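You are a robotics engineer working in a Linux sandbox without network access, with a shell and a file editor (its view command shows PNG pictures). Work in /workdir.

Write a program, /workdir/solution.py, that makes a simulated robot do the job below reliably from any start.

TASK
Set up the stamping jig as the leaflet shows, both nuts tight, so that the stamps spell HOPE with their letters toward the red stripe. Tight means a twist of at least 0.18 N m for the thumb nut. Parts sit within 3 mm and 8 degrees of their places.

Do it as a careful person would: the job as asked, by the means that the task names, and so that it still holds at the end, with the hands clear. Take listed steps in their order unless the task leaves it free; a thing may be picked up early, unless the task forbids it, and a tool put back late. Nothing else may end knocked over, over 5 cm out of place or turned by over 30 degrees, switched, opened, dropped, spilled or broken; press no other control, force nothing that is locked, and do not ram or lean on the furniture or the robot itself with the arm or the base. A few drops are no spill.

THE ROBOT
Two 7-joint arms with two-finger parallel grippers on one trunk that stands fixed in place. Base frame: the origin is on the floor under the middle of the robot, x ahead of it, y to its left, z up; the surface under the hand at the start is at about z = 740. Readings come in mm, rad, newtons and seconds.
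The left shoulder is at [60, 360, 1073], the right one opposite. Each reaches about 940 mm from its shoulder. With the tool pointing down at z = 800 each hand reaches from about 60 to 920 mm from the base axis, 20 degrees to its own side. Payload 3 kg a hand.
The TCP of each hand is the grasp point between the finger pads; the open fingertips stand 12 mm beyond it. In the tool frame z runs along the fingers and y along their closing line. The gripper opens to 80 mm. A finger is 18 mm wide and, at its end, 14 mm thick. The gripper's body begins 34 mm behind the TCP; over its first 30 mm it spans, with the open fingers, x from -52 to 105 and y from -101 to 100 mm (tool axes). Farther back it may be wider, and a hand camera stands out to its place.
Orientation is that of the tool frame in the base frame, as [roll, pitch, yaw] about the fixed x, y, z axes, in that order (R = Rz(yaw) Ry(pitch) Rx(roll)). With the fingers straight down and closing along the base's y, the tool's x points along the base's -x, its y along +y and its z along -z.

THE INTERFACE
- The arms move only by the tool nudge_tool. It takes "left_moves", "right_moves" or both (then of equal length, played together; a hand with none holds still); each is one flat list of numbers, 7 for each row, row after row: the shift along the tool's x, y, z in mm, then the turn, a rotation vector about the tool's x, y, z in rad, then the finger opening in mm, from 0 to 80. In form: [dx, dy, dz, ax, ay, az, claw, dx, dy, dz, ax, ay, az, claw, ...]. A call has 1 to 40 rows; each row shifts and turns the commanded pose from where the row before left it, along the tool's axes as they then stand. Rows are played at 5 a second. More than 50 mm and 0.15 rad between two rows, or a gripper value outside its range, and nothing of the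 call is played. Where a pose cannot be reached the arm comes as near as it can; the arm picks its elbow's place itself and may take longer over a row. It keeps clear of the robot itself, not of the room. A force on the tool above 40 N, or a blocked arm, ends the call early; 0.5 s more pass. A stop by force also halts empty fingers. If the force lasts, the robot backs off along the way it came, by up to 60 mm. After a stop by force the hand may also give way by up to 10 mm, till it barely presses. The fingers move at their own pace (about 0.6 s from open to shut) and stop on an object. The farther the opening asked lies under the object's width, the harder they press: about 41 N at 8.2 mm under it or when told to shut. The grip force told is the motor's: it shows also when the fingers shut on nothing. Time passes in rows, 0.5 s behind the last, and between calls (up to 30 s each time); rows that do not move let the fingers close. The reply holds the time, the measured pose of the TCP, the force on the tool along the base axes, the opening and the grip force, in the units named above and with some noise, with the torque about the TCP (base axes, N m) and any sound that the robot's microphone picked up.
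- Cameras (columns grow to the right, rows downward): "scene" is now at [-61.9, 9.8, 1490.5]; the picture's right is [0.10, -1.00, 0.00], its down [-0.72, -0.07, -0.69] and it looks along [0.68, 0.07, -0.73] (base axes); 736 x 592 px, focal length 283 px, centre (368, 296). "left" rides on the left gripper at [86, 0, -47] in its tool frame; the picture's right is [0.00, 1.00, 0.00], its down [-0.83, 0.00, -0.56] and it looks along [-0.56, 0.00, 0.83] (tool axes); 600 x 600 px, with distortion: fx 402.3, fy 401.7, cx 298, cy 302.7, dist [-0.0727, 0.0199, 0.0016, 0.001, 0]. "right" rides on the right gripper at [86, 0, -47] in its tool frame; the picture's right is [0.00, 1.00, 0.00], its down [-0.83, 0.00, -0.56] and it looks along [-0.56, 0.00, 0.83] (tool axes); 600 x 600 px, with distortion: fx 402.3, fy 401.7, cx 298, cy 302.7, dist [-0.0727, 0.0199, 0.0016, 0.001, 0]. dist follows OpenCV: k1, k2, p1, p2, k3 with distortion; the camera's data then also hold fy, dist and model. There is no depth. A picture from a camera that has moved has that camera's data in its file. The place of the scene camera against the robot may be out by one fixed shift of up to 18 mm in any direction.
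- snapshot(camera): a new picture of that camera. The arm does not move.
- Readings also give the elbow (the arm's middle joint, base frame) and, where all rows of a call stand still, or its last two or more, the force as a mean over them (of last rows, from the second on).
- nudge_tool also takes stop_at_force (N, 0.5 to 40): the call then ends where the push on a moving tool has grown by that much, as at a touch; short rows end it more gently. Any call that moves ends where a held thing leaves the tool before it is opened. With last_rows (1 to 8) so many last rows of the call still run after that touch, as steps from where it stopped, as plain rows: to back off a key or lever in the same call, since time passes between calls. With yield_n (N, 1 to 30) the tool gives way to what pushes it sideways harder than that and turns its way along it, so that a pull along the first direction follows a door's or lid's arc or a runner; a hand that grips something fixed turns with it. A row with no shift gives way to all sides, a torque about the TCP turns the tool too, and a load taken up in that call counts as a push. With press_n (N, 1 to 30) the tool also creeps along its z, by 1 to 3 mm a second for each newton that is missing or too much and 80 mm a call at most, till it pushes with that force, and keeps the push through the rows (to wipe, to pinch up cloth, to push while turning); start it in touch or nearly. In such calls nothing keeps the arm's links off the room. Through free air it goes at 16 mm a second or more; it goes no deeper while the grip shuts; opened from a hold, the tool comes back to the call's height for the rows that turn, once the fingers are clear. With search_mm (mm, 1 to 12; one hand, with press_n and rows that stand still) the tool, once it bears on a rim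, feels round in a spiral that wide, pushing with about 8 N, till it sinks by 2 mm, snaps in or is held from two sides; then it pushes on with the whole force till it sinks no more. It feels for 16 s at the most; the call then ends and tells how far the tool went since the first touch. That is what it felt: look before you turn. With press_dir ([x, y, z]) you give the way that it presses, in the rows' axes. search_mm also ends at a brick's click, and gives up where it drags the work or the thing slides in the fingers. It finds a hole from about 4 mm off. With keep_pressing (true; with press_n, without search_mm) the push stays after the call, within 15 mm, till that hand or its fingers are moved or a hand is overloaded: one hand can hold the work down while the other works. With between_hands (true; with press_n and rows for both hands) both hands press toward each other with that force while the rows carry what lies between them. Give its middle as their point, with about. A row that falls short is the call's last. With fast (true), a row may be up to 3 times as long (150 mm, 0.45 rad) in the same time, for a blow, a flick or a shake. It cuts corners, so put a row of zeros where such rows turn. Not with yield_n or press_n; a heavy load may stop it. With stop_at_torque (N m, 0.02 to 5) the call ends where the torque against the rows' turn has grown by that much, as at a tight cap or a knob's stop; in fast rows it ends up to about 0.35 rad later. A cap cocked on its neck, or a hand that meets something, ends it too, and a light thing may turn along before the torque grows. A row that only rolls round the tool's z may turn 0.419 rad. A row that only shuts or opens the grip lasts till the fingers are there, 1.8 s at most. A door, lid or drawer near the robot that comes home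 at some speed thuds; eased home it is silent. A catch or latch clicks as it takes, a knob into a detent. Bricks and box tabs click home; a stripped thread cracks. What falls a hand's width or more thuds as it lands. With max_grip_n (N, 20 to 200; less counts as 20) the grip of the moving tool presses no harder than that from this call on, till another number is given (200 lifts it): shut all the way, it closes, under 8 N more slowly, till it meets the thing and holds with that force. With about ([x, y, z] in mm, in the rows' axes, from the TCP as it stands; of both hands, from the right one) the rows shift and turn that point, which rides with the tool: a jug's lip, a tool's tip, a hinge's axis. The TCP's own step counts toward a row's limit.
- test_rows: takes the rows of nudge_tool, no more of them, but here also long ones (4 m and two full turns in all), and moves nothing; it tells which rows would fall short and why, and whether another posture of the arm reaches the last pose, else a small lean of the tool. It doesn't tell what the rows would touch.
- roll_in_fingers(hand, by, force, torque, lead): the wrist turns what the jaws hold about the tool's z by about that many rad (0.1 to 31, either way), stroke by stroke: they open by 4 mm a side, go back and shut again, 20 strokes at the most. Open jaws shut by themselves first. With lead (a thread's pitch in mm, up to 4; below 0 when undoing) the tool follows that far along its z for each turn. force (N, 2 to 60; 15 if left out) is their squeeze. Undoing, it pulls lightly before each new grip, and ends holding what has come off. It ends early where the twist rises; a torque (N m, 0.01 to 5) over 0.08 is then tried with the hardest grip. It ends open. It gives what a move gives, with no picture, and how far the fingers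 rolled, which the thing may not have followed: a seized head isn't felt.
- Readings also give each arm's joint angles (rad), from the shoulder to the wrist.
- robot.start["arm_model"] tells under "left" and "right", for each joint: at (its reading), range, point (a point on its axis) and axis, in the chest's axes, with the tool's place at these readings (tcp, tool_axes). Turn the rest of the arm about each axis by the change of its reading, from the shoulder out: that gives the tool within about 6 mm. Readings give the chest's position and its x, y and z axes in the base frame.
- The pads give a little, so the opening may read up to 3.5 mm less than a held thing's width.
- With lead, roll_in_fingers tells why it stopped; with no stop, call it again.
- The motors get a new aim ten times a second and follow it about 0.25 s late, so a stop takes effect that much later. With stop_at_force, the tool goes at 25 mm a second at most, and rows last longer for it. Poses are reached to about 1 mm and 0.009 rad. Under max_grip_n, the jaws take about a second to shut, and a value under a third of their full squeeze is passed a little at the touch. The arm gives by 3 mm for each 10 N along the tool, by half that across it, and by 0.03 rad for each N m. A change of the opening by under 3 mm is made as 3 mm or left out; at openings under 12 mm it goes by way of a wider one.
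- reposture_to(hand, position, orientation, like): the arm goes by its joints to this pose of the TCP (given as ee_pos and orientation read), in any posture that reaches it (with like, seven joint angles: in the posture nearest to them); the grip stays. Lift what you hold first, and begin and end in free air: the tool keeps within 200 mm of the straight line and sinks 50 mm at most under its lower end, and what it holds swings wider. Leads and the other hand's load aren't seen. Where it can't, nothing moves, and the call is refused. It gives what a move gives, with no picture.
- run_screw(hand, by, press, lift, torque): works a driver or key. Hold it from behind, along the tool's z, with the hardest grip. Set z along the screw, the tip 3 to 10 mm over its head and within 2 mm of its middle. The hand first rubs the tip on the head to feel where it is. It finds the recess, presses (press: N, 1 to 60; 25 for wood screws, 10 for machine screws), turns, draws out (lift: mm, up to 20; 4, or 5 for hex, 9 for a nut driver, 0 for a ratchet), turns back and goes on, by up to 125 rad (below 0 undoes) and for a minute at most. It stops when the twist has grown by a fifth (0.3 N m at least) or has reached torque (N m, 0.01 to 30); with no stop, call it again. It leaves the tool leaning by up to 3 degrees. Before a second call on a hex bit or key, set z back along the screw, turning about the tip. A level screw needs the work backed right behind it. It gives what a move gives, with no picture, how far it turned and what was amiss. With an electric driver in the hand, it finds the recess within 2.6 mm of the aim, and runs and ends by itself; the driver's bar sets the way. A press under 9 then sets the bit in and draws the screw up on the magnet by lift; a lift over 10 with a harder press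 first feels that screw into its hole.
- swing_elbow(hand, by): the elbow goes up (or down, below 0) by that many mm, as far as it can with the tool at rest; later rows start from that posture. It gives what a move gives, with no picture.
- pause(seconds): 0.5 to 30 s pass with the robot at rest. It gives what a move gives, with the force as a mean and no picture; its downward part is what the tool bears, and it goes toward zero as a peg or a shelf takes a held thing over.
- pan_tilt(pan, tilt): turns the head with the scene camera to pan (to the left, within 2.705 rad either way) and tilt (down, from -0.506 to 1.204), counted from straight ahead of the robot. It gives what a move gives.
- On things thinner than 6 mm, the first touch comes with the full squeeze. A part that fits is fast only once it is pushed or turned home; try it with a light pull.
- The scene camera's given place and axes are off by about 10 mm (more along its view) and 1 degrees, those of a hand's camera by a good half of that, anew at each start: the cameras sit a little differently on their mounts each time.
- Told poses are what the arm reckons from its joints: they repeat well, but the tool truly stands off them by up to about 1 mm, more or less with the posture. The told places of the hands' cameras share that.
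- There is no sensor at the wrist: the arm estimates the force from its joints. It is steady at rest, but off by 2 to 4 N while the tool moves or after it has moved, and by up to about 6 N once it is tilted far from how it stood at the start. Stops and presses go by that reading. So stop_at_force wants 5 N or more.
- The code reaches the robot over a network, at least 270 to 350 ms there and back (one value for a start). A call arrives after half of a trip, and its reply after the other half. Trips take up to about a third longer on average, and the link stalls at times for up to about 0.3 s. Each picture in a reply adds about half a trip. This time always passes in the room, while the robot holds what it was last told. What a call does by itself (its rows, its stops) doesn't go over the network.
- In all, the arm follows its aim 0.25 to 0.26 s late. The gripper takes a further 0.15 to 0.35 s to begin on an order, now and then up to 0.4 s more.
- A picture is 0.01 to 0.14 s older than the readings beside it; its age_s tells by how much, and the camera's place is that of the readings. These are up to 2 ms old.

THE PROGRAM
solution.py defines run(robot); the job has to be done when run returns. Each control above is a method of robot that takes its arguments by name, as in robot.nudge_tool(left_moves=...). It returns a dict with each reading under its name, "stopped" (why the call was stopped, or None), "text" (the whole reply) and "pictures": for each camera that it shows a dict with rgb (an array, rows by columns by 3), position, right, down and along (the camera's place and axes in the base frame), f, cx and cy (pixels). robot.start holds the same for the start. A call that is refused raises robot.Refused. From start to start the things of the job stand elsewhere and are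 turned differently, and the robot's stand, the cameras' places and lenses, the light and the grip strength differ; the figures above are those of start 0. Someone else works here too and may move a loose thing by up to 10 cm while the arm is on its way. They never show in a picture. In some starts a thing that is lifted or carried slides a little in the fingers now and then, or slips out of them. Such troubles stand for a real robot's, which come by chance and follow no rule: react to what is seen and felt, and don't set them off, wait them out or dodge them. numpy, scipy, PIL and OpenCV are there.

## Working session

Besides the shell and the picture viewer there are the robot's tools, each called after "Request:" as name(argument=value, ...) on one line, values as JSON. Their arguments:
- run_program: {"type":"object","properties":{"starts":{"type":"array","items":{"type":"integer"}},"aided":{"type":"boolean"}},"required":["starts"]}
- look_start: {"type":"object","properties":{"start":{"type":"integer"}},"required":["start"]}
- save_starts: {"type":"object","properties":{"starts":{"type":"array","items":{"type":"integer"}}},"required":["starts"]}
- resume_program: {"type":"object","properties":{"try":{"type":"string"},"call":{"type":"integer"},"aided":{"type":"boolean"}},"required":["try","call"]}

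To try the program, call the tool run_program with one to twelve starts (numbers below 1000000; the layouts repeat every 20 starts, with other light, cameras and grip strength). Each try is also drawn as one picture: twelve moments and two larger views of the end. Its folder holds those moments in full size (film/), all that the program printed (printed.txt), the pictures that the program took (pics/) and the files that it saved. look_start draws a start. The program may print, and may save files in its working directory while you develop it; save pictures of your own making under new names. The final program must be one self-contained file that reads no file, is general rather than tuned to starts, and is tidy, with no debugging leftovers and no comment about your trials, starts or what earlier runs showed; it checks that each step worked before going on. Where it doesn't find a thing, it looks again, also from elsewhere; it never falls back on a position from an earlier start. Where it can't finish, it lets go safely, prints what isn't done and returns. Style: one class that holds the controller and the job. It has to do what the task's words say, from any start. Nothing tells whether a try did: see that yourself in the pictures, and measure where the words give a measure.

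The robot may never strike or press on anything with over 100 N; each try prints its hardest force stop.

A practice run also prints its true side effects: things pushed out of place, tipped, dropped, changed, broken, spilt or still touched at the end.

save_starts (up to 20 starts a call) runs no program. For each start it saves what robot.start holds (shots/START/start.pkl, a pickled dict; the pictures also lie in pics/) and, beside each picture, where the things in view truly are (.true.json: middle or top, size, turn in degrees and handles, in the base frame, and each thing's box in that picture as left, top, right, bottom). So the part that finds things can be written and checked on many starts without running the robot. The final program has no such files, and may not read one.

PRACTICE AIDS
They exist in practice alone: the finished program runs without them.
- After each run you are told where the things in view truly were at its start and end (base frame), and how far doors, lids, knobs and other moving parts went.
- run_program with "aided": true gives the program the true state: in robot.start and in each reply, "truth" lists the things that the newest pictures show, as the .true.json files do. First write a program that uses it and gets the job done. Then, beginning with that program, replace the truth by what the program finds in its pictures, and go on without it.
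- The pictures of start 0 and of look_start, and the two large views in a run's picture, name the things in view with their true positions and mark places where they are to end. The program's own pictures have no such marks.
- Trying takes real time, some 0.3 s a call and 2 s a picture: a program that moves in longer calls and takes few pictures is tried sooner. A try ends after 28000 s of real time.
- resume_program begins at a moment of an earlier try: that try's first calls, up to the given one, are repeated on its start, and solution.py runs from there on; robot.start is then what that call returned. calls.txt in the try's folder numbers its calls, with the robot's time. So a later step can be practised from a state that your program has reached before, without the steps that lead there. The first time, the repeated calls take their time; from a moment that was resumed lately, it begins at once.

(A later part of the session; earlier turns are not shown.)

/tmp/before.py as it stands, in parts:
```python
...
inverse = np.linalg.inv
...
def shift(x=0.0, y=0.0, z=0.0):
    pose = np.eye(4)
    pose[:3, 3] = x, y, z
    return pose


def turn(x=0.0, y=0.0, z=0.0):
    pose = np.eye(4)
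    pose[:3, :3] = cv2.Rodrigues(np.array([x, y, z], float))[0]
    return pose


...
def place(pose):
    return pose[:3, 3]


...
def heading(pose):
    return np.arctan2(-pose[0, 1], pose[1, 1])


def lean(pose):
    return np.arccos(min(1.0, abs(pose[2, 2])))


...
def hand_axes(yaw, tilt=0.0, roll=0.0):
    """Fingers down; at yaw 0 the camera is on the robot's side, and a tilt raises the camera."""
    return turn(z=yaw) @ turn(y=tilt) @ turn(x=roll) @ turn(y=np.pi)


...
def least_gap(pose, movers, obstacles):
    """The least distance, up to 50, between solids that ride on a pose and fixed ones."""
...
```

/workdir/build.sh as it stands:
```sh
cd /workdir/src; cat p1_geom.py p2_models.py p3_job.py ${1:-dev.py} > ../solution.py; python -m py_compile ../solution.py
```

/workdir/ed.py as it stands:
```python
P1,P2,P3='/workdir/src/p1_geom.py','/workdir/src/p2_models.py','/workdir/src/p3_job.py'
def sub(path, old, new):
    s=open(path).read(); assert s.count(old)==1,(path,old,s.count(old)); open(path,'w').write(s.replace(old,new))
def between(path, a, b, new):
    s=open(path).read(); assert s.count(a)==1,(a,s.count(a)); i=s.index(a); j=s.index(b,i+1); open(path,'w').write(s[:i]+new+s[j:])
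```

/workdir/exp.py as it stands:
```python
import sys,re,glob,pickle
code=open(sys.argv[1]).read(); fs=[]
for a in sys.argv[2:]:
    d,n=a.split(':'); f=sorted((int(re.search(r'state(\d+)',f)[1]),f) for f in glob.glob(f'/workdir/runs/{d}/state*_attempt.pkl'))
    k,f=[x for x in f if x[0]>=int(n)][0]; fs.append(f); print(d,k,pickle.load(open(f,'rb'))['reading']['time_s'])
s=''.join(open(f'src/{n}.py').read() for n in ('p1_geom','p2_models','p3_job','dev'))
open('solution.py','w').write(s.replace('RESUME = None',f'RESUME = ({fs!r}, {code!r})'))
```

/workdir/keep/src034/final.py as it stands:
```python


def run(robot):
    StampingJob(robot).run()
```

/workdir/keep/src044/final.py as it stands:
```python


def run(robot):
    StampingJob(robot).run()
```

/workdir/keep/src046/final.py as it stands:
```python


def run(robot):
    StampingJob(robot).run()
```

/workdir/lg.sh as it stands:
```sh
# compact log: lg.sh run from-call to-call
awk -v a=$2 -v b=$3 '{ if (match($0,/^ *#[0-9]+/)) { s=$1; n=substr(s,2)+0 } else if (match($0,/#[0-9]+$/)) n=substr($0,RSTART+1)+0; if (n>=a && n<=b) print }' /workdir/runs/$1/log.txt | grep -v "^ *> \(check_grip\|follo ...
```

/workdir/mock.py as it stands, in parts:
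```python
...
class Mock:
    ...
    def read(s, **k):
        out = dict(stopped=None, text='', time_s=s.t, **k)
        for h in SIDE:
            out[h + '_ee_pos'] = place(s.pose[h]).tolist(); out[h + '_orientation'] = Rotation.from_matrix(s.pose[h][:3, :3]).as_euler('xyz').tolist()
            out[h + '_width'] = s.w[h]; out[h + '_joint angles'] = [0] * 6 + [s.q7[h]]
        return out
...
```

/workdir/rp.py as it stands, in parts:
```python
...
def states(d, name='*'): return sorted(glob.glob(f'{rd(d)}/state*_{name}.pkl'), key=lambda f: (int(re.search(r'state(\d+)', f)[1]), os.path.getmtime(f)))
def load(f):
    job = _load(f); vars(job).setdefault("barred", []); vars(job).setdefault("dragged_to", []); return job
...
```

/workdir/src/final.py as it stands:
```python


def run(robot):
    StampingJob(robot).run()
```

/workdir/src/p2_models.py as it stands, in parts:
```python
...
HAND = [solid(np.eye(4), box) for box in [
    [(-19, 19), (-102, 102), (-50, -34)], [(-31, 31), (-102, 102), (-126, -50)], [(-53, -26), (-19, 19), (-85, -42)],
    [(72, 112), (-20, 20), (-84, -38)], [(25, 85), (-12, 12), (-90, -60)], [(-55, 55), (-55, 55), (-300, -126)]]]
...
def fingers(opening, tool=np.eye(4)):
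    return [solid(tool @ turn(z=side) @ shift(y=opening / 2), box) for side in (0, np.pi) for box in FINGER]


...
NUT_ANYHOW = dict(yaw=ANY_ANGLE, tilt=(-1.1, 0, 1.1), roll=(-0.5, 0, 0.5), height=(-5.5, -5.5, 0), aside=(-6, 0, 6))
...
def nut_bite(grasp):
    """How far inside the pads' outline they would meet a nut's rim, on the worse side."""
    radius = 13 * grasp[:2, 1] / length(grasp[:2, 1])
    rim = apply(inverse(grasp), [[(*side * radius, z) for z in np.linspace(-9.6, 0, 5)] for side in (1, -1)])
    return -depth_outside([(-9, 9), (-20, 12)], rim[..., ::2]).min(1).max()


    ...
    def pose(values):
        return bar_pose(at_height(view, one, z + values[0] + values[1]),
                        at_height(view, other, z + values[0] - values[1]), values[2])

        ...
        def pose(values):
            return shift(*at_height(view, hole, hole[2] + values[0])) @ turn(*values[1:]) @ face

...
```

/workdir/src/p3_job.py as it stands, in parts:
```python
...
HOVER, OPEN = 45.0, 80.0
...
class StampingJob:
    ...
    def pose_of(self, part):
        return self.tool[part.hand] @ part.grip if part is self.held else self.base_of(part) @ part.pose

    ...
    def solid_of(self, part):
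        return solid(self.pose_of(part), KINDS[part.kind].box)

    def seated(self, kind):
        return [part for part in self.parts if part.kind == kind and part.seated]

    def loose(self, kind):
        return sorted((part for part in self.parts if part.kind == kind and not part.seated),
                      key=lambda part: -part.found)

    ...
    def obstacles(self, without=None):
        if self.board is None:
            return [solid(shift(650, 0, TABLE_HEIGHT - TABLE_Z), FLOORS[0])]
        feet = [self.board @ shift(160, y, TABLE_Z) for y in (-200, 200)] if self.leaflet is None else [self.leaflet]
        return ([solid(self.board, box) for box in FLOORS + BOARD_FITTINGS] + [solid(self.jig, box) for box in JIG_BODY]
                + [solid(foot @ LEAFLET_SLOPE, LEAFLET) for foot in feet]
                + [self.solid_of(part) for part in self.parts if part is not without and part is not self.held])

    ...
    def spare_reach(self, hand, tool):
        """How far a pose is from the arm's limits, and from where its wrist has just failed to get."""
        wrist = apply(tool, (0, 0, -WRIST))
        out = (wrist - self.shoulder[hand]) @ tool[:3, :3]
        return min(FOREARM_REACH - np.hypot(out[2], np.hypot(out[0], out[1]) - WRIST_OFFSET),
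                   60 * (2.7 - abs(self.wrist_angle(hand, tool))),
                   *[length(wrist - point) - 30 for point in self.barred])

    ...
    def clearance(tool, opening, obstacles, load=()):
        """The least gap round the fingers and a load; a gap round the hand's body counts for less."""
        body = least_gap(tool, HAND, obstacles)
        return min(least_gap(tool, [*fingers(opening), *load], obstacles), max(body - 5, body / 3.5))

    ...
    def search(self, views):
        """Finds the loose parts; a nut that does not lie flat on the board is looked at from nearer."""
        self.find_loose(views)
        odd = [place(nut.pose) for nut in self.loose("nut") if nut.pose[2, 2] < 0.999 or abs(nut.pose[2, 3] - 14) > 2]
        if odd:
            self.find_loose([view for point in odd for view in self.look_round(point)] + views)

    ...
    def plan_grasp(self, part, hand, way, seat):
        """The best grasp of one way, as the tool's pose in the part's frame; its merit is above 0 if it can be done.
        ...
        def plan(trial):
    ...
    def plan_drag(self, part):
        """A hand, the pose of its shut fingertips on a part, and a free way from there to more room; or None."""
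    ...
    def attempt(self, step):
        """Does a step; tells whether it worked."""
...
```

```bash
cd /workdir && export OMP_NUM_THREADS=1 OPENBLAS_NUM_THREADS=1 && cat > t52.py <<'EOF'
exec(open('rp.py').read())
job=load('runs/047_start129/state137_attempt.pkl'); nut=job.loose('nut')[0]; nut.pose=pickle.load(open('nut129.pkl','rb'))
(middle, half), obstacles = job.solid_of(nut), job.obstacles(nut)
top = shift(*place(middle) + (0, 0, min(half / (abs(middle[2, :3]) + 1e-6))))
res=[]
for yaw in np.arange(48)*np.pi/24:
  for tilt in np.arange(-0.9,0.91,0.1).round(1):
    for roll in np.arange(-0.9,0.91,0.1).round(1):
        tool=top @ hand_axes(yaw, tilt, roll) @ shift(9 * np.sign(tilt), 14*np.sign(roll), -12)
        sp=min(job.spare_reach('right',shift(z=z)@tool) for z in (0,HOVER))
        if sp>0:
            c=job.clearance(tool,0,obstacles)
            if c>0: res.append((min(c-1,(sp-8)/5),np.degrees(yaw),tilt,roll,c,sp))
for r in sorted(res,reverse=True)[:20]: print(np.array(r))
print(len(res))
EOF
python t52.py
```

```text
[  1.62 337.5    0.2    0.4    2.62  16.73]
[  0.86 150.     0.1   -0.4    1.86  52.75]
[  0.62 150.     0.1   -0.5    1.62  60.71]
[  0.5  150.     0.2    0.1    1.5   26.49]
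[ 0.41 52.5  -0.4   0.3   1.41 23.92]
[  0.39 337.5    0.2    0.5    1.39  25.84]
[  0.28 337.5    0.3    0.5    2.52   9.41]
[  0.08 330.     0.2    0.3    1.08  14.09]
[  0.04 330.     0.3    0.4    1.04  10.4 ]
[-0.09 52.5  -0.5   0.4   0.91 18.07]
[ -0.1  150.     0.3    0.2    0.9   24.99]
[ -0.1  337.5    0.3    0.6    0.9   18.56]
[ -0.13 195.     0.4    0.3    0.87  38.85]
[ -0.14 157.5   -0.2   -0.6    0.86  33.97]
[ -0.14 157.5    0.2   -0.5    0.86  55.54]
[ -0.15 330.     0.2    0.4    0.85  25.85]
[ -0.22 157.5   -0.3   -0.6    0.78  18.56]
[ -0.23 150.     0.2   -0.5    0.77  64.24]
[ -0.23 150.     0.2   -0.4    0.77  64.1 ]
[ -0.25 157.5   -0.1   -0.6    0.75  48.5 ]
74
```

```bash
cd /workdir && export OMP_NUM_THREADS=1 OPENBLAS_NUM_THREADS=1 && cat > t53.py <<'EOF'
exec(open('rp.py').read())
import time
def brief(x): return f"<{place(x).round(1)} yaw{np.degrees(heading(x)):.1f} roll{np.arcsin(x[2,1]):.2f} tilt{np.arcsin(x[2,0]):.2f}>"
def show(job,nut,plan):
    tool=job.pose_of(nut)@plan.grasp; ob=job.obstacles(nut)
    return f"m{plan.merit:5.1f} {brief(plan.grasp)} o{plan.opening:.0f} body {least_gap(tool,HAND,ob):.1f} fing {least_gap(tool,fingers(plan.opening),ob):.1f} spare {job.spare_reach('right',shift(z=HOVER)@tool):.0f} bite {nut_bite(plan.grasp):.1f}"
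_climb=climb
for f in ['runs/047_start129/state137_attempt.pkl']+[s for s in states('034_start109','pick')]:
    job=load(f)
    nuts=[n for n in job.loose('nut') if n.pose[0,3]>120]
    if not nuts or len(job.seated('nut'))<1: continue
    nut=nuts[0]; print(f, place(nut.pose), np.degrees(lean(nut.pose)).round(), place(inverse(job.board)@job.leaflet))
    for first,rounds in ((1500,8),(4000,12),(12000,25)):
        climb=lambda m,s,a,b: _climb(m,s,first,rounds)
        t=time.time(); plan=job.plan_grasp(nut,'right',NUT_ANYHOW,None); print('  ',first,show(job,nut,plan),round(time.time()-t))
    p=job.plan_drag(nut); print('   drag',p and (brief(inverse(job.board)@p[1]),p[2]))
EOF
python t53.py
```

```text
runs/047_start129/state137_attempt.pkl [ 136.4  -193.3    14.13] 0.0 [196.71  -2.96  -9.  ]
   1500 m  3.8 <[-1.  -0.5  4. ] yaw149.9 roll-0.14 tilt-0.13> o40 body 2.7 fing 0.6 spare 21 bite 6.2 4
   4000 m  7.0 <[ 1.5 -1.9  6.7] yaw148.4 roll-0.13 tilt-0.13> o40 body 4.4 fing 3.6 spare 19 bite 3.4 7
   12000 m  8.4 <[ 4.2 -3.6  5.8] yaw149.4 roll-0.15 tilt-0.07> o38 body 5.7 fing 2.6 spare 28 bite 3.9 18
   drag ('<[ 135.9 -185.1   32.9] yaw-30.7 roll0.43 tilt0.30>', array([-17.68, -17.68,   0.  ]))
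/workdir/runs/034_start109/state125_pick.pkl [ 137.36 -192.56   14.43] 0.0 [196.7   -4.33  -9.  ]
   1500 m  4.4 <[-2.1 -0.7  6.3] yaw151.9 roll-0.22 tilt-0.09> o40 body 2.9 fing 0.8 spare 38 bite 2.9 2
   4000 m  7.0 <[ 1.5 -2.2  6. ] yaw147.8 roll-0.17 tilt-0.17> o40 body 4.5 fing 1.6 spare 19 bite 3.5 7
   12000 m  8.0 <[ 4.6 -4.   5.1] yaw148.4 roll-0.16 tilt-0.09> o39 body 5.4 fing 1.7 spare 27 bite 3.6 19
   drag ('<[ 136.9 -184.4   33.2] yaw-30.7 roll0.43 tilt0.30>', array([-17.68, -17.68,   0.  ]))
/workdir/runs/034_start109/state155_pick.pkl [ 152.63 -195.5     7.23] 18.0 [196.7   -4.33  -9.  ]
   1500 m  3.4 <[1.8 1.1 7.4] yaw45.6 roll0.05 tilt-0.48> o40 body 2.3 fing 0.9 spare 13 bite 3.4 2
   4000 m -2.2 <[-1.  -0.6  9.1] yaw166.3 roll-0.09 tilt0.79> o40 body 0.2 fing 4.4 spare 62 bite 2.2 5
   12000 m  6.9 <[-1.  -1.7  6.9] yaw47.6 roll0.06 tilt-0.50> o32 body 4.6 fing 1.9 spare 16 bite 4.3 16
   drag None
/workdir/runs/034_start109/state186_pick.pkl [ 146.4  -407.42    4.91] 88.0 [196.7   -4.33  -9.  ]
   1500 m-399.9 <[-0.1  8.9 -8.1] yaw94.6 roll-0.22 tilt1.10> o40 body 5.2 fing 5.8 spare -56 bite 4.1 1
   4000 m-399.9 <[-0.1  8.9 -8.1] yaw-85.4 roll0.22 tilt-1.10> o39 body 35.2 fing 5.8 spare -56 bite 4.1 1
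   12000 m-399.9 <[-0.1  8.9 -8.1] yaw94.6 roll-0.22 tilt1.10> o40 body 5.1 fing 5.8 spare -56 bite 4.1 3
   drag ('<[ 139.5 -406.5   30.1] yaw-0.1 roll0.00 tilt-0.00>', array([25.,  0.,  0.]))
```

```bash
cd /workdir && export OMP_NUM_THREADS=1 OPENBLAS_NUM_THREADS=1 && python - <<'EOF'
from ed import *
between(P3, "        best = plan(np.zeros(len(ranges)))", "    def choose_grasp", '''        def searched(start, spread, trials, rounds):
            values, merit = climb(lambda tried: np.array([plan(start + trial).merit for trial in tried]),
                                  np.full(len(ranges), spread), trials, rounds)
            return merit, tuple(np.clip(start + values, -1, 1))

        ideal = np.zeros(len(ranges))
        if plan(ideal).merit >= 11:
            return plan(ideal)
        best = searched(ideal, 1, *((1500, 8) if "yaw" in way else (400, 5) if "spin" in way else (120, 3)))
        # In a tight corner the good grasps are few and need a longer search.
        if "roll" in way and -30 < best[0] < 9:
            best = max(best, searched(ideal, 1, 10000, 20))
            best = max(best, searched(best[1], 0.1, 200, 10))
        return plan(best[1])

''')
EOF
cat > t54.py <<'EOF'
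exec(open('t53.py').read().split('_climb=climb')[0])
R=np.random.default_rng(1)
def run(f,pose=None,n=1):
  for k in range(n):
    job=load(f); nut=[n for n in job.loose('nut') if n.pose[0,3]>120][0]
    if pose is not None: nut.pose=pose
    if k:
        nut.pose=shift(*R.normal(size=2)*.8)@nut.pose; job.leaflet=job.leaflet@shift(*R.normal(size=2)*(2,4))@turn(z=R.normal()*.01); job.board=job.jig=shift(*R.normal(size=2)*.8)@job.board
    t=time.time(); plan=job.plan_grasp(nut,'right',NUT_ANYHOW,None); print(f[-32:],show(job,nut,plan),round(time.time()-t),flush=True)
run('runs/047_start129/state137_attempt.pkl',n=8)
run('runs/034_start109/state155_pick.pkl',n=3)
run('runs/047_start129/state137_attempt.pkl',pickle.load(open('nut129.pkl','rb')),n=3)
EOF
python t54.py
```

```text
47_start129/state137_attempt.pkl m  9.0 <[ 2.9 -3.   5.6] yaw148.7 roll-0.16 tilt-0.12> o34 body 6.1 fing 1.9 spare 23 bite 3.8 24
47_start129/state137_attempt.pkl m  4.8 <[-6.6  0.5  6.5] yaw-2.0 roll-0.05 tilt-0.08> o33 body 3.2 fing 6.5 spare 42 bite 3.1 19
47_start129/state137_attempt.pkl m  9.6 <[ 3.1 -3.   5.6] yaw148.8 roll-0.15 tilt-0.12> o36 body 6.5 fing 2.0 spare 21 bite 3.9 23
47_start129/state137_attempt.pkl m  7.7 <[ 4.1 -3.8  5.5] yaw148.8 roll-0.18 tilt-0.09> o35 body 5.3 fing 1.6 spare 30 bite 3.6 22
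47_start129/state137_attempt.pkl m  5.5 <[-6.5  0.5  6.5] yaw-2.1 roll-0.04 tilt-0.08> o40 body 3.5 fing 6.7 spare 42 bite 3.0 20
47_start129/state137_attempt.pkl m  6.5 <[ 0.2 -1.5  6.3] yaw146.2 roll-0.17 tilt-0.20> o40 body 4.2 fing 1.4 spare 13 bite 3.4 21
47_start129/state137_attempt.pkl m  9.5 <[ 3.5 -3.4  5.5] yaw149.0 roll-0.17 tilt-0.09> o33 body 6.5 fing 1.9 spare 28 bite 3.9 24
47_start129/state137_attempt.pkl m  9.9 <[ 4.2 -3.7  5.5] yaw148.6 roll-0.15 tilt-0.10> o35 body 6.8 fing 2.1 spare 24 bite 4.0 21
s/034_start109/state155_pick.pkl m  5.4 <[-4.6 -5.   4.5] yaw45.8 roll0.04 tilt-0.43> o32 body 3.7 fing 2.0 spare 14 bite 4.5 18
s/034_start109/state155_pick.pkl m  6.4 <[0.7 0.3 7.9] yaw46.7 roll0.04 tilt-0.49> o40 body 4.3 fing 1.9 spare 15 bite 4.4 19
s/034_start109/state155_pick.pkl m  6.7 <[1.3 0.8 8.3] yaw47.2 roll0.04 tilt-0.51> o40 body 4.7 fing 1.8 spare 15 bite 3.4 21
47_start129/state137_attempt.pkl m  3.2 <[-4.6 -1.7  3.1] yaw43.8 roll-0.36 tilt-0.75> o32 body 3.2 fing 0.9 spare 13 bite 3.1 16
47_start129/state137_attempt.pkl m  3.0 <[-5.1 -2.7  2.3] yaw43.5 roll-0.37 tilt-0.72> o32 body 2.9 fing 1.3 spare 13 bite 2.8 14
47_start129/state137_attempt.pkl m  2.9 <[-4.5 -1.5  4. ] yaw43.2 roll-0.35 tilt-0.76> o37 body 3.0 fing 0.8 spare 13 bite 2.8 17
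```

```bash
cd /workdir && export OMP_NUM_THREADS=1 OPENBLAS_NUM_THREADS=1 && sed -n '/    def plan_grasp/,/    def choose_grasp/p' src/p3_job.py | tail -22 && cat > e12.txt <<'EOF'
def main(job):
    for _ in range(8):
        if len(job.seated("nut")) == 2: break
        job.attempt(job.mount_nut)
        if job.held: job.attempt(job.put_back)
    print("nuts seated:", len(job.seated("nut")))
main(job)
EOF
python exp.py e12.txt 047_start129:137
```

```text
                gap = min(gap, *[self.clearance(shift(z=z) @ ends[0] @ grasp, opening, obstacles) for z in (20, HOVER)],
                          *[self.clearance(end @ grasp, width + 10, obstacles) for end in ends[1:]])
            margin = min(gap - 0.5, (spare - 5) / 5, 1.5, nut_bite(grasp) - 2.5 if part.kind == "nut" else np.inf)
            return SimpleNamespace(hand=hand, seat=seat, grasp=grasp, width=width, opening=opening,
                                   merit=5 * margin + (4 - min(cost, 8) / 2) * (margin > 0))

        def searched(start, spread, trials, rounds):
            values, merit = climb(lambda tried: np.array([plan(start + trial).merit for trial in tried]),
                                  np.full(len(ranges), spread), trials, rounds)
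            return merit, tuple(np.clip(start + values, -1, 1))

        ideal = np.zeros(len(ranges))
        if plan(ideal).merit >= 11:
            return plan(ideal)
        best = searched(ideal, 1, *((1500, 8) if "yaw" in way else (400, 5) if "spin" in way else (120, 3)))
        # In a tight corner the good grasps are few and need a longer search.
        if "roll" in way and -30 < best[0] < 9:
            best = max(best, searched(ideal, 1, 10000, 20))
            best = max(best, searched(best[1], 0.1, 200, 10))
        return plan(best[1])

    def choose_grasp(self, part, hands, ways, seats=(None,)):
047_start129 137 446.9
```

Request:
resume_program(try="047_start129", call=137, aided=true)

```text
start 129: the program ran to its end; ended at 632 s after 53 calls; force stops 0; side effects: none; picture: runs/048_start129/film.png
truly, at the start (base frame, mm): brass name plate middle [662.0, 190.0, 760.0], turned -90.0 degrees; stamp guide middle [732.0, 190.0, 759.0], turned -90.0 degrees; blue letter stamp middle [752.0, -205.0, 785.0], turned -90.0 degrees; yellow letter stamp middle [752.0, -125.0, 785.0], turned -90.0 degrees; green letter stamp middle [752.0, -245.0, 785.0], turned -90.0 degrees; orange letter stamp middle [752.0, -165.0, 785.0], turned -90.0 degrees; thumb nut middle [619.0, 150.0, 756.0], turned 153.0 degrees; thumb nut middle [824.0, -192.0, 756.0], turned -160.0 degrees; stamping jig middle [687.0, 0.0, 777.0], turned -90.0 degrees; brown job board middle [717.0, 0.0, 755.0], turned -90.0 degrees; pendant box middle [572.0, -610.0, 749.0], turned -86.0 degrees; wax tin middle [662.0, -610.0, 748.0], turned -90.0 degrees
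truly, at the end (base frame, mm): stamp guide middle [685.0, 0.0, 788.0], turned -90.0 degrees; yellow letter stamp middle [752.0, -125.0, 785.0], turned -90.0 degrees; green letter stamp middle [752.0, -245.0, 785.0], turned -90.0 degrees; orange letter stamp middle [752.0, -165.0, 785.0], turned -90.0 degrees; thumb nut middle [685.0, -60.0, 805.0], turned 74.0 degrees; thumb nut middle [686.0, 60.0, 811.0], turned 100.0 degrees; stamping jig middle [685.0, 0.0, 777.0], turned -90.0 degrees; brown job board middle [717.0, 0.0, 755.0], turned -90.0 degrees; stamping jig leaflet middle [978.0, -2.0, 873.0], turned -87.0 degrees
truly, parts that move: teal mailer left inner wall turns from 90 (shut) to 0 (open) degrees: -0 at the start, -0 to -0 on the way, -0 at the end; teal mailer left wall top turns from 90 (shut) to 0 (open) degrees: -0 at the start, -0 to -0 on the way, -0 at the end; teal mailer left front ear turns from 90 (shut) to 0 (open) degrees: -0 at the start, -0 to -0 on the way, -0 at the end; teal mailer left outer wall turns from 90 (shut) to 0 (open) degrees: -0 at the start, -0 to -0 on the way, -0 at the end; teal mailer left back ear turns from 90 (shut) to 0 (open) degrees: 0 at the start, 0 to 0 on the way, 0 at the end; teal mailer front wall turns from 90 (shut) to 0 (open) degrees: 0 at the start, 0 to 0 on the way, 0 at the end
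nuts seated: 2
```

```bash
cd /workdir && export OMP_NUM_THREADS=1 OPENBLAS_NUM_THREADS=1 && W=230 sh lg.sh 048_start129 137 300; python exp.py e12.txt 047_start129:145
```

```text
 > mount_nut() #139
 < need (nut<[ 136.4 -193.3 14.1]>) 
 < choose_grasp 
 < choose_grasp 
 > move_aside(nut<[ 136.4 -193.3 14.1]>,(.),.) #139
 < choose_grasp plan[r <[ 2.9 -3. 5.6] yaw148.7 lean11.6> o34 m9.0] 
 > pick(nut<[ 136.4 -193.3 14.1]>,plan[r <[ 2.9 -3. 5.6] yaw148.7 lean11.6> o34 m9.0]) #139
 < measure True 0.86 nut<[ 135.8 -193.4 14.1]> ERR[-0.3 -0.3 -0.2] tilt0 yaw-160.0 
 < lower_to -0.62 
 < check_grip grip [-4.84 -0.44 6.65] pitch -6.6 roll -5.1 found 0.91 at <[ 138.1 -190.5 57.5] yaw1.2 lean4.4> ERR[-1. 0.7 -0.3] tilt4 yaw-163.0 
 < choose_grasp plan[r <[-0. -0. 1.5] yaw47.0> o40 m11.5] 
 < lower_to 15.39 
 < move_aside True 
 > mount_nut() #153
 < follow_jig <[687. 0.9 748.8] yaw-0.3> found 0.98 
 < follow_jig <[685.9 0. 748.9] yaw-0.4> found 0.97 
 > find_loose((view158,view160,view162,view165,view167,view169)) #169
 < find_loose nut<[ -20.3 -230.3 14. ]>0.86 
 < need (nut<[ -20.3 -230.3 14. ]>) 
 < choose_grasp plan[r <[-0. -0. 1.5] yaw47.3> o40 m11.5] 
 > pick(nut<[ -20.3 -230.3 14. ]>,plan[r <[-0. -0. 1.5] yaw47.3> o40 m11.5]) #169
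 < measure True 0.99 nut<[ -20.2 -229.8 14. ]> ERR[-0.3 0.2 -0.2] tilt0 yaw-164.0 
 < lower_to -0.46 
 < check_grip grip [-0.52 -0.13 1.14] pitch 0.1 roll -0.0 found 0.86 at <[ -16.7 -228.6 59.1] yaw0.5 lean0.2> ERR[ 0.6 0.5 -0. ] tilt0 yaw-164.0 
 > insert(<[ 0. 60. 69.] yaw42.8>,.) #179
 < check_grip grip [-0.5 -0.12 1.14] pitch 0.1 roll -0.0 found 0.86 at <[ 0.1 60.1 83.3] yaw42.8 lean0.2> ERR[-0.6 1.2 0.2] tilt0 yaw-121.0 
 < follow_jig <[685.7 0. 749. ] yaw-0.2> found 0.90 
 < lower_to 2.63 
 < check_grip grip [-0.62 -0.16 1.13] pitch 0.2 roll -0.0 found 0.86 at <[-0.3 60.6 69. ] yaw42.7 lean0.4> ERR[-0.2 0.6 0. ] tilt0 yaw-122.0 
047_start129 145 470.4
```

Request:
resume_program(try="046_start129", call=140, aided=true)

```text
start 129: the program ran to its end; ended at 728 s after 76 calls; force stops 0; side effects: none; picture: runs/049_start129/film.png
truly, at the start (base frame, mm): brass name plate middle [662.0, 190.0, 760.0], turned -90.0 degrees; stamp guide middle [732.0, 190.0, 759.0], turned -90.0 degrees; blue letter stamp middle [752.0, -205.0, 785.0], turned -90.0 degrees; yellow letter stamp middle [752.0, -125.0, 785.0], turned -90.0 degrees; green letter stamp middle [752.0, -245.0, 785.0], turned -90.0 degrees; orange letter stamp middle [752.0, -165.0, 785.0], turned -90.0 degrees; thumb nut middle [619.0, 150.0, 756.0], turned 153.0 degrees; thumb nut middle [824.0, -192.0, 756.0], turned -160.0 degrees; stamping jig middle [687.0, 0.0, 777.0], turned -90.0 degrees; brown job board middle [717.0, 0.0, 755.0], turned -90.0 degrees; pendant box middle [572.0, -610.0, 749.0], turned -86.0 degrees; wax tin middle [662.0, -610.0, 748.0], turned -90.0 degrees
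truly, at the end (base frame, mm): brass name plate middle [687.0, 0.0, 778.0], turned -90.0 degrees; stamp guide middle [687.0, 0.0, 788.0], turned -90.0 degrees; blue letter stamp middle [752.0, -205.0, 785.0], turned -90.0 degrees; yellow letter stamp middle [752.0, -125.0, 785.0], turned -90.0 degrees; green letter stamp middle [752.0, -245.0, 785.0], turned -90.0 degrees; orange letter stamp middle [752.0, -165.0, 785.0], turned -90.0 degrees; thumb nut middle [686.0, -61.0, 805.0], turned 91.0 degrees; thumb nut middle [687.0, 59.0, 811.0], turned 102.0 degrees; stamping jig middle [687.0, -1.0, 777.0], turned -90.0 degrees; brown job board middle [717.0, 0.0, 755.0], turned -90.0 degrees; stamping jig leaflet middle [978.0, -2.0, 873.0], turned -87.0 degrees
truly, parts that move: teal mailer left inner wall turns from 90 (shut) to 0 (open) degrees: -0 at the start, -0 to -0 on the way, -0 at the end; teal mailer left wall top turns from 90 (shut) to 0 (open) degrees: -0 at the start, -0 to -0 on the way, -0 at the end; teal mailer left front ear turns from 90 (shut) to 0 (open) degrees: -0 at the start, -0 to -0 on the way, -0 at the end; teal mailer left outer wall turns from 90 (shut) to 0 (open) degrees: -0 at the start, -0 to -0 on the way, -0 at the end; teal mailer left back ear turns from 90 (shut) to 0 (open) degrees: 0 at the start, 0 to 0 on the way, 0 at the end; teal mailer front wall turns from 90 (shut) to 0 (open) degrees: 0 at the start, 0 to 0 on the way, 0 at the end
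nuts seated: 2
```

```bash
cd /workdir && W=230 sh lg.sh 049_start129 137 400; sh build.sh final.py
```

```text
 > mount_nut() #147
 < follow_jig <[687.9 0.4 749.3] yaw-0.2> found 0.94 
 < follow_jig <[687.3 -0.3 749.2] yaw-0.3> found 0.97 
 > find_loose((view151,view153,view155,view158,view160,view162)) #162
 < find_loose nut<[ 152.2 -192.3 6.9] yaw-0.3 lean50.0>0.78 
 > find_loose((view164,view166,view168,view151,view153,view155,view158,view160)) #168
 < find_loose nut<[ 151.6 -192.3 7.8] yaw-0.3 lean48.3>0.82 
 < need (nut<[ 151.6 -192.3 7.8] yaw-0.3 lean48.3>) 
 > move_aside(nut<[ 151.6 -192.3 7.8] yaw-0.3 lean48.3>,(.),.) #168
 < choose_grasp plan[r <[-4.2 -1.3 4.2] yaw44.7 lean50.3> o32 m3.7] 
 > pick(nut<[ 151.6 -192.3 7.8] yaw-0.3 lean48.3>,plan[r <[-4.2 -1.3 4.2] yaw44.7 lean50.3> o32 m3.7]) #168
 < measure True 0.79 nut<[ 151. -192.7 7.9] yaw-0.3 lean50.1> ERR[-0.4 -0.5 1.1] tilt49 yaw-159.0 
 < lower_to 0.61 
 < check_grip grip [ 4.88 -1.02 2.91] pitch -46.5 roll -15.4 found 0.57 at <[ 149.8 -195. 55.3] yaw12.9 lean46.6> ERR[-4. -4.3 2.7] tilt46 yaw-160.0 
 < choose_grasp plan[r <[-0. -0. 1.5] yaw29.5> o40 m11.5] 
 < lower_to 15.97 
 < move_aside True 
 > mount_nut() #183
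 < follow_jig <[687.8 0.7 749.3] yaw-0.2> found 0.97 
 < follow_jig <[686.9 -0.4 749.2] yaw-0.2> found 0.97 
 > find_loose((view187,view189,view191,view194,view196,view198)) #198
 < find_loose nut<[ -17.8 -187.4 14.1]>0.89 
 < need (nut<[ -17.8 -187.4 14.1]>) 
 < choose_grasp plan[r <[-0. -0. 1.5] yaw27.5> o40 m11.5] 
 > pick(nut<[ -17.8 -187.4 14.1]>,plan[r <[-0. -0. 1.5] yaw27.5> o40 m11.5]) #198
 < measure True 0.97 nut<[ -17.8 -187.4 14.2]> ERR[ 0. -0.4 -0.1] tilt0 yaw176.0 
 < lower_to -0.37 
 < check_grip grip [-1.11 -0.12 1.32] pitch 0.0 roll 0.0 found 0.87 at <[ -15.2 -185.8 58.7] yaw0.4 lean0.1> ERR[ 0.9 0.9 -0.1] tilt0 yaw176.0 
 > insert(<[ 0. 60. 69.] yaw62.6>,.) #207
 < check_grip grip [-1.05 -0.12 1.32] pitch 0.0 roll 0.0 found 0.85 at <[ 0.3 60.1 83.2] yaw62.6 lean0.4> ERR[-0.6 0.7 -0.6] tilt0 yaw-121.0 
 < follow_jig <[687.2 -0.3 749.4] yaw-0.2> found 0.81 
 < lower_to 2.41 
 < check_grip grip [-1.69 -0.14 1.31] pitch 0.1 roll 0.0 found 0.85 at <[-0.7 60.8 68.5] yaw62.4 lean0.2> ERR[-0.3 1.5 -0.1] tilt0 yaw-120.0 
```

```bash
cd /workdir && tail -3 solution.py && grep -c "pickle\|truth" solution.py; awk 'length>120' solution.py; mkdir -p keep/src050 && cp src/*.py keep/src050/ && cp solution.py keep/solution050.py
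```

```text
def run(robot):
    StampingJob(robot).run()
0
```

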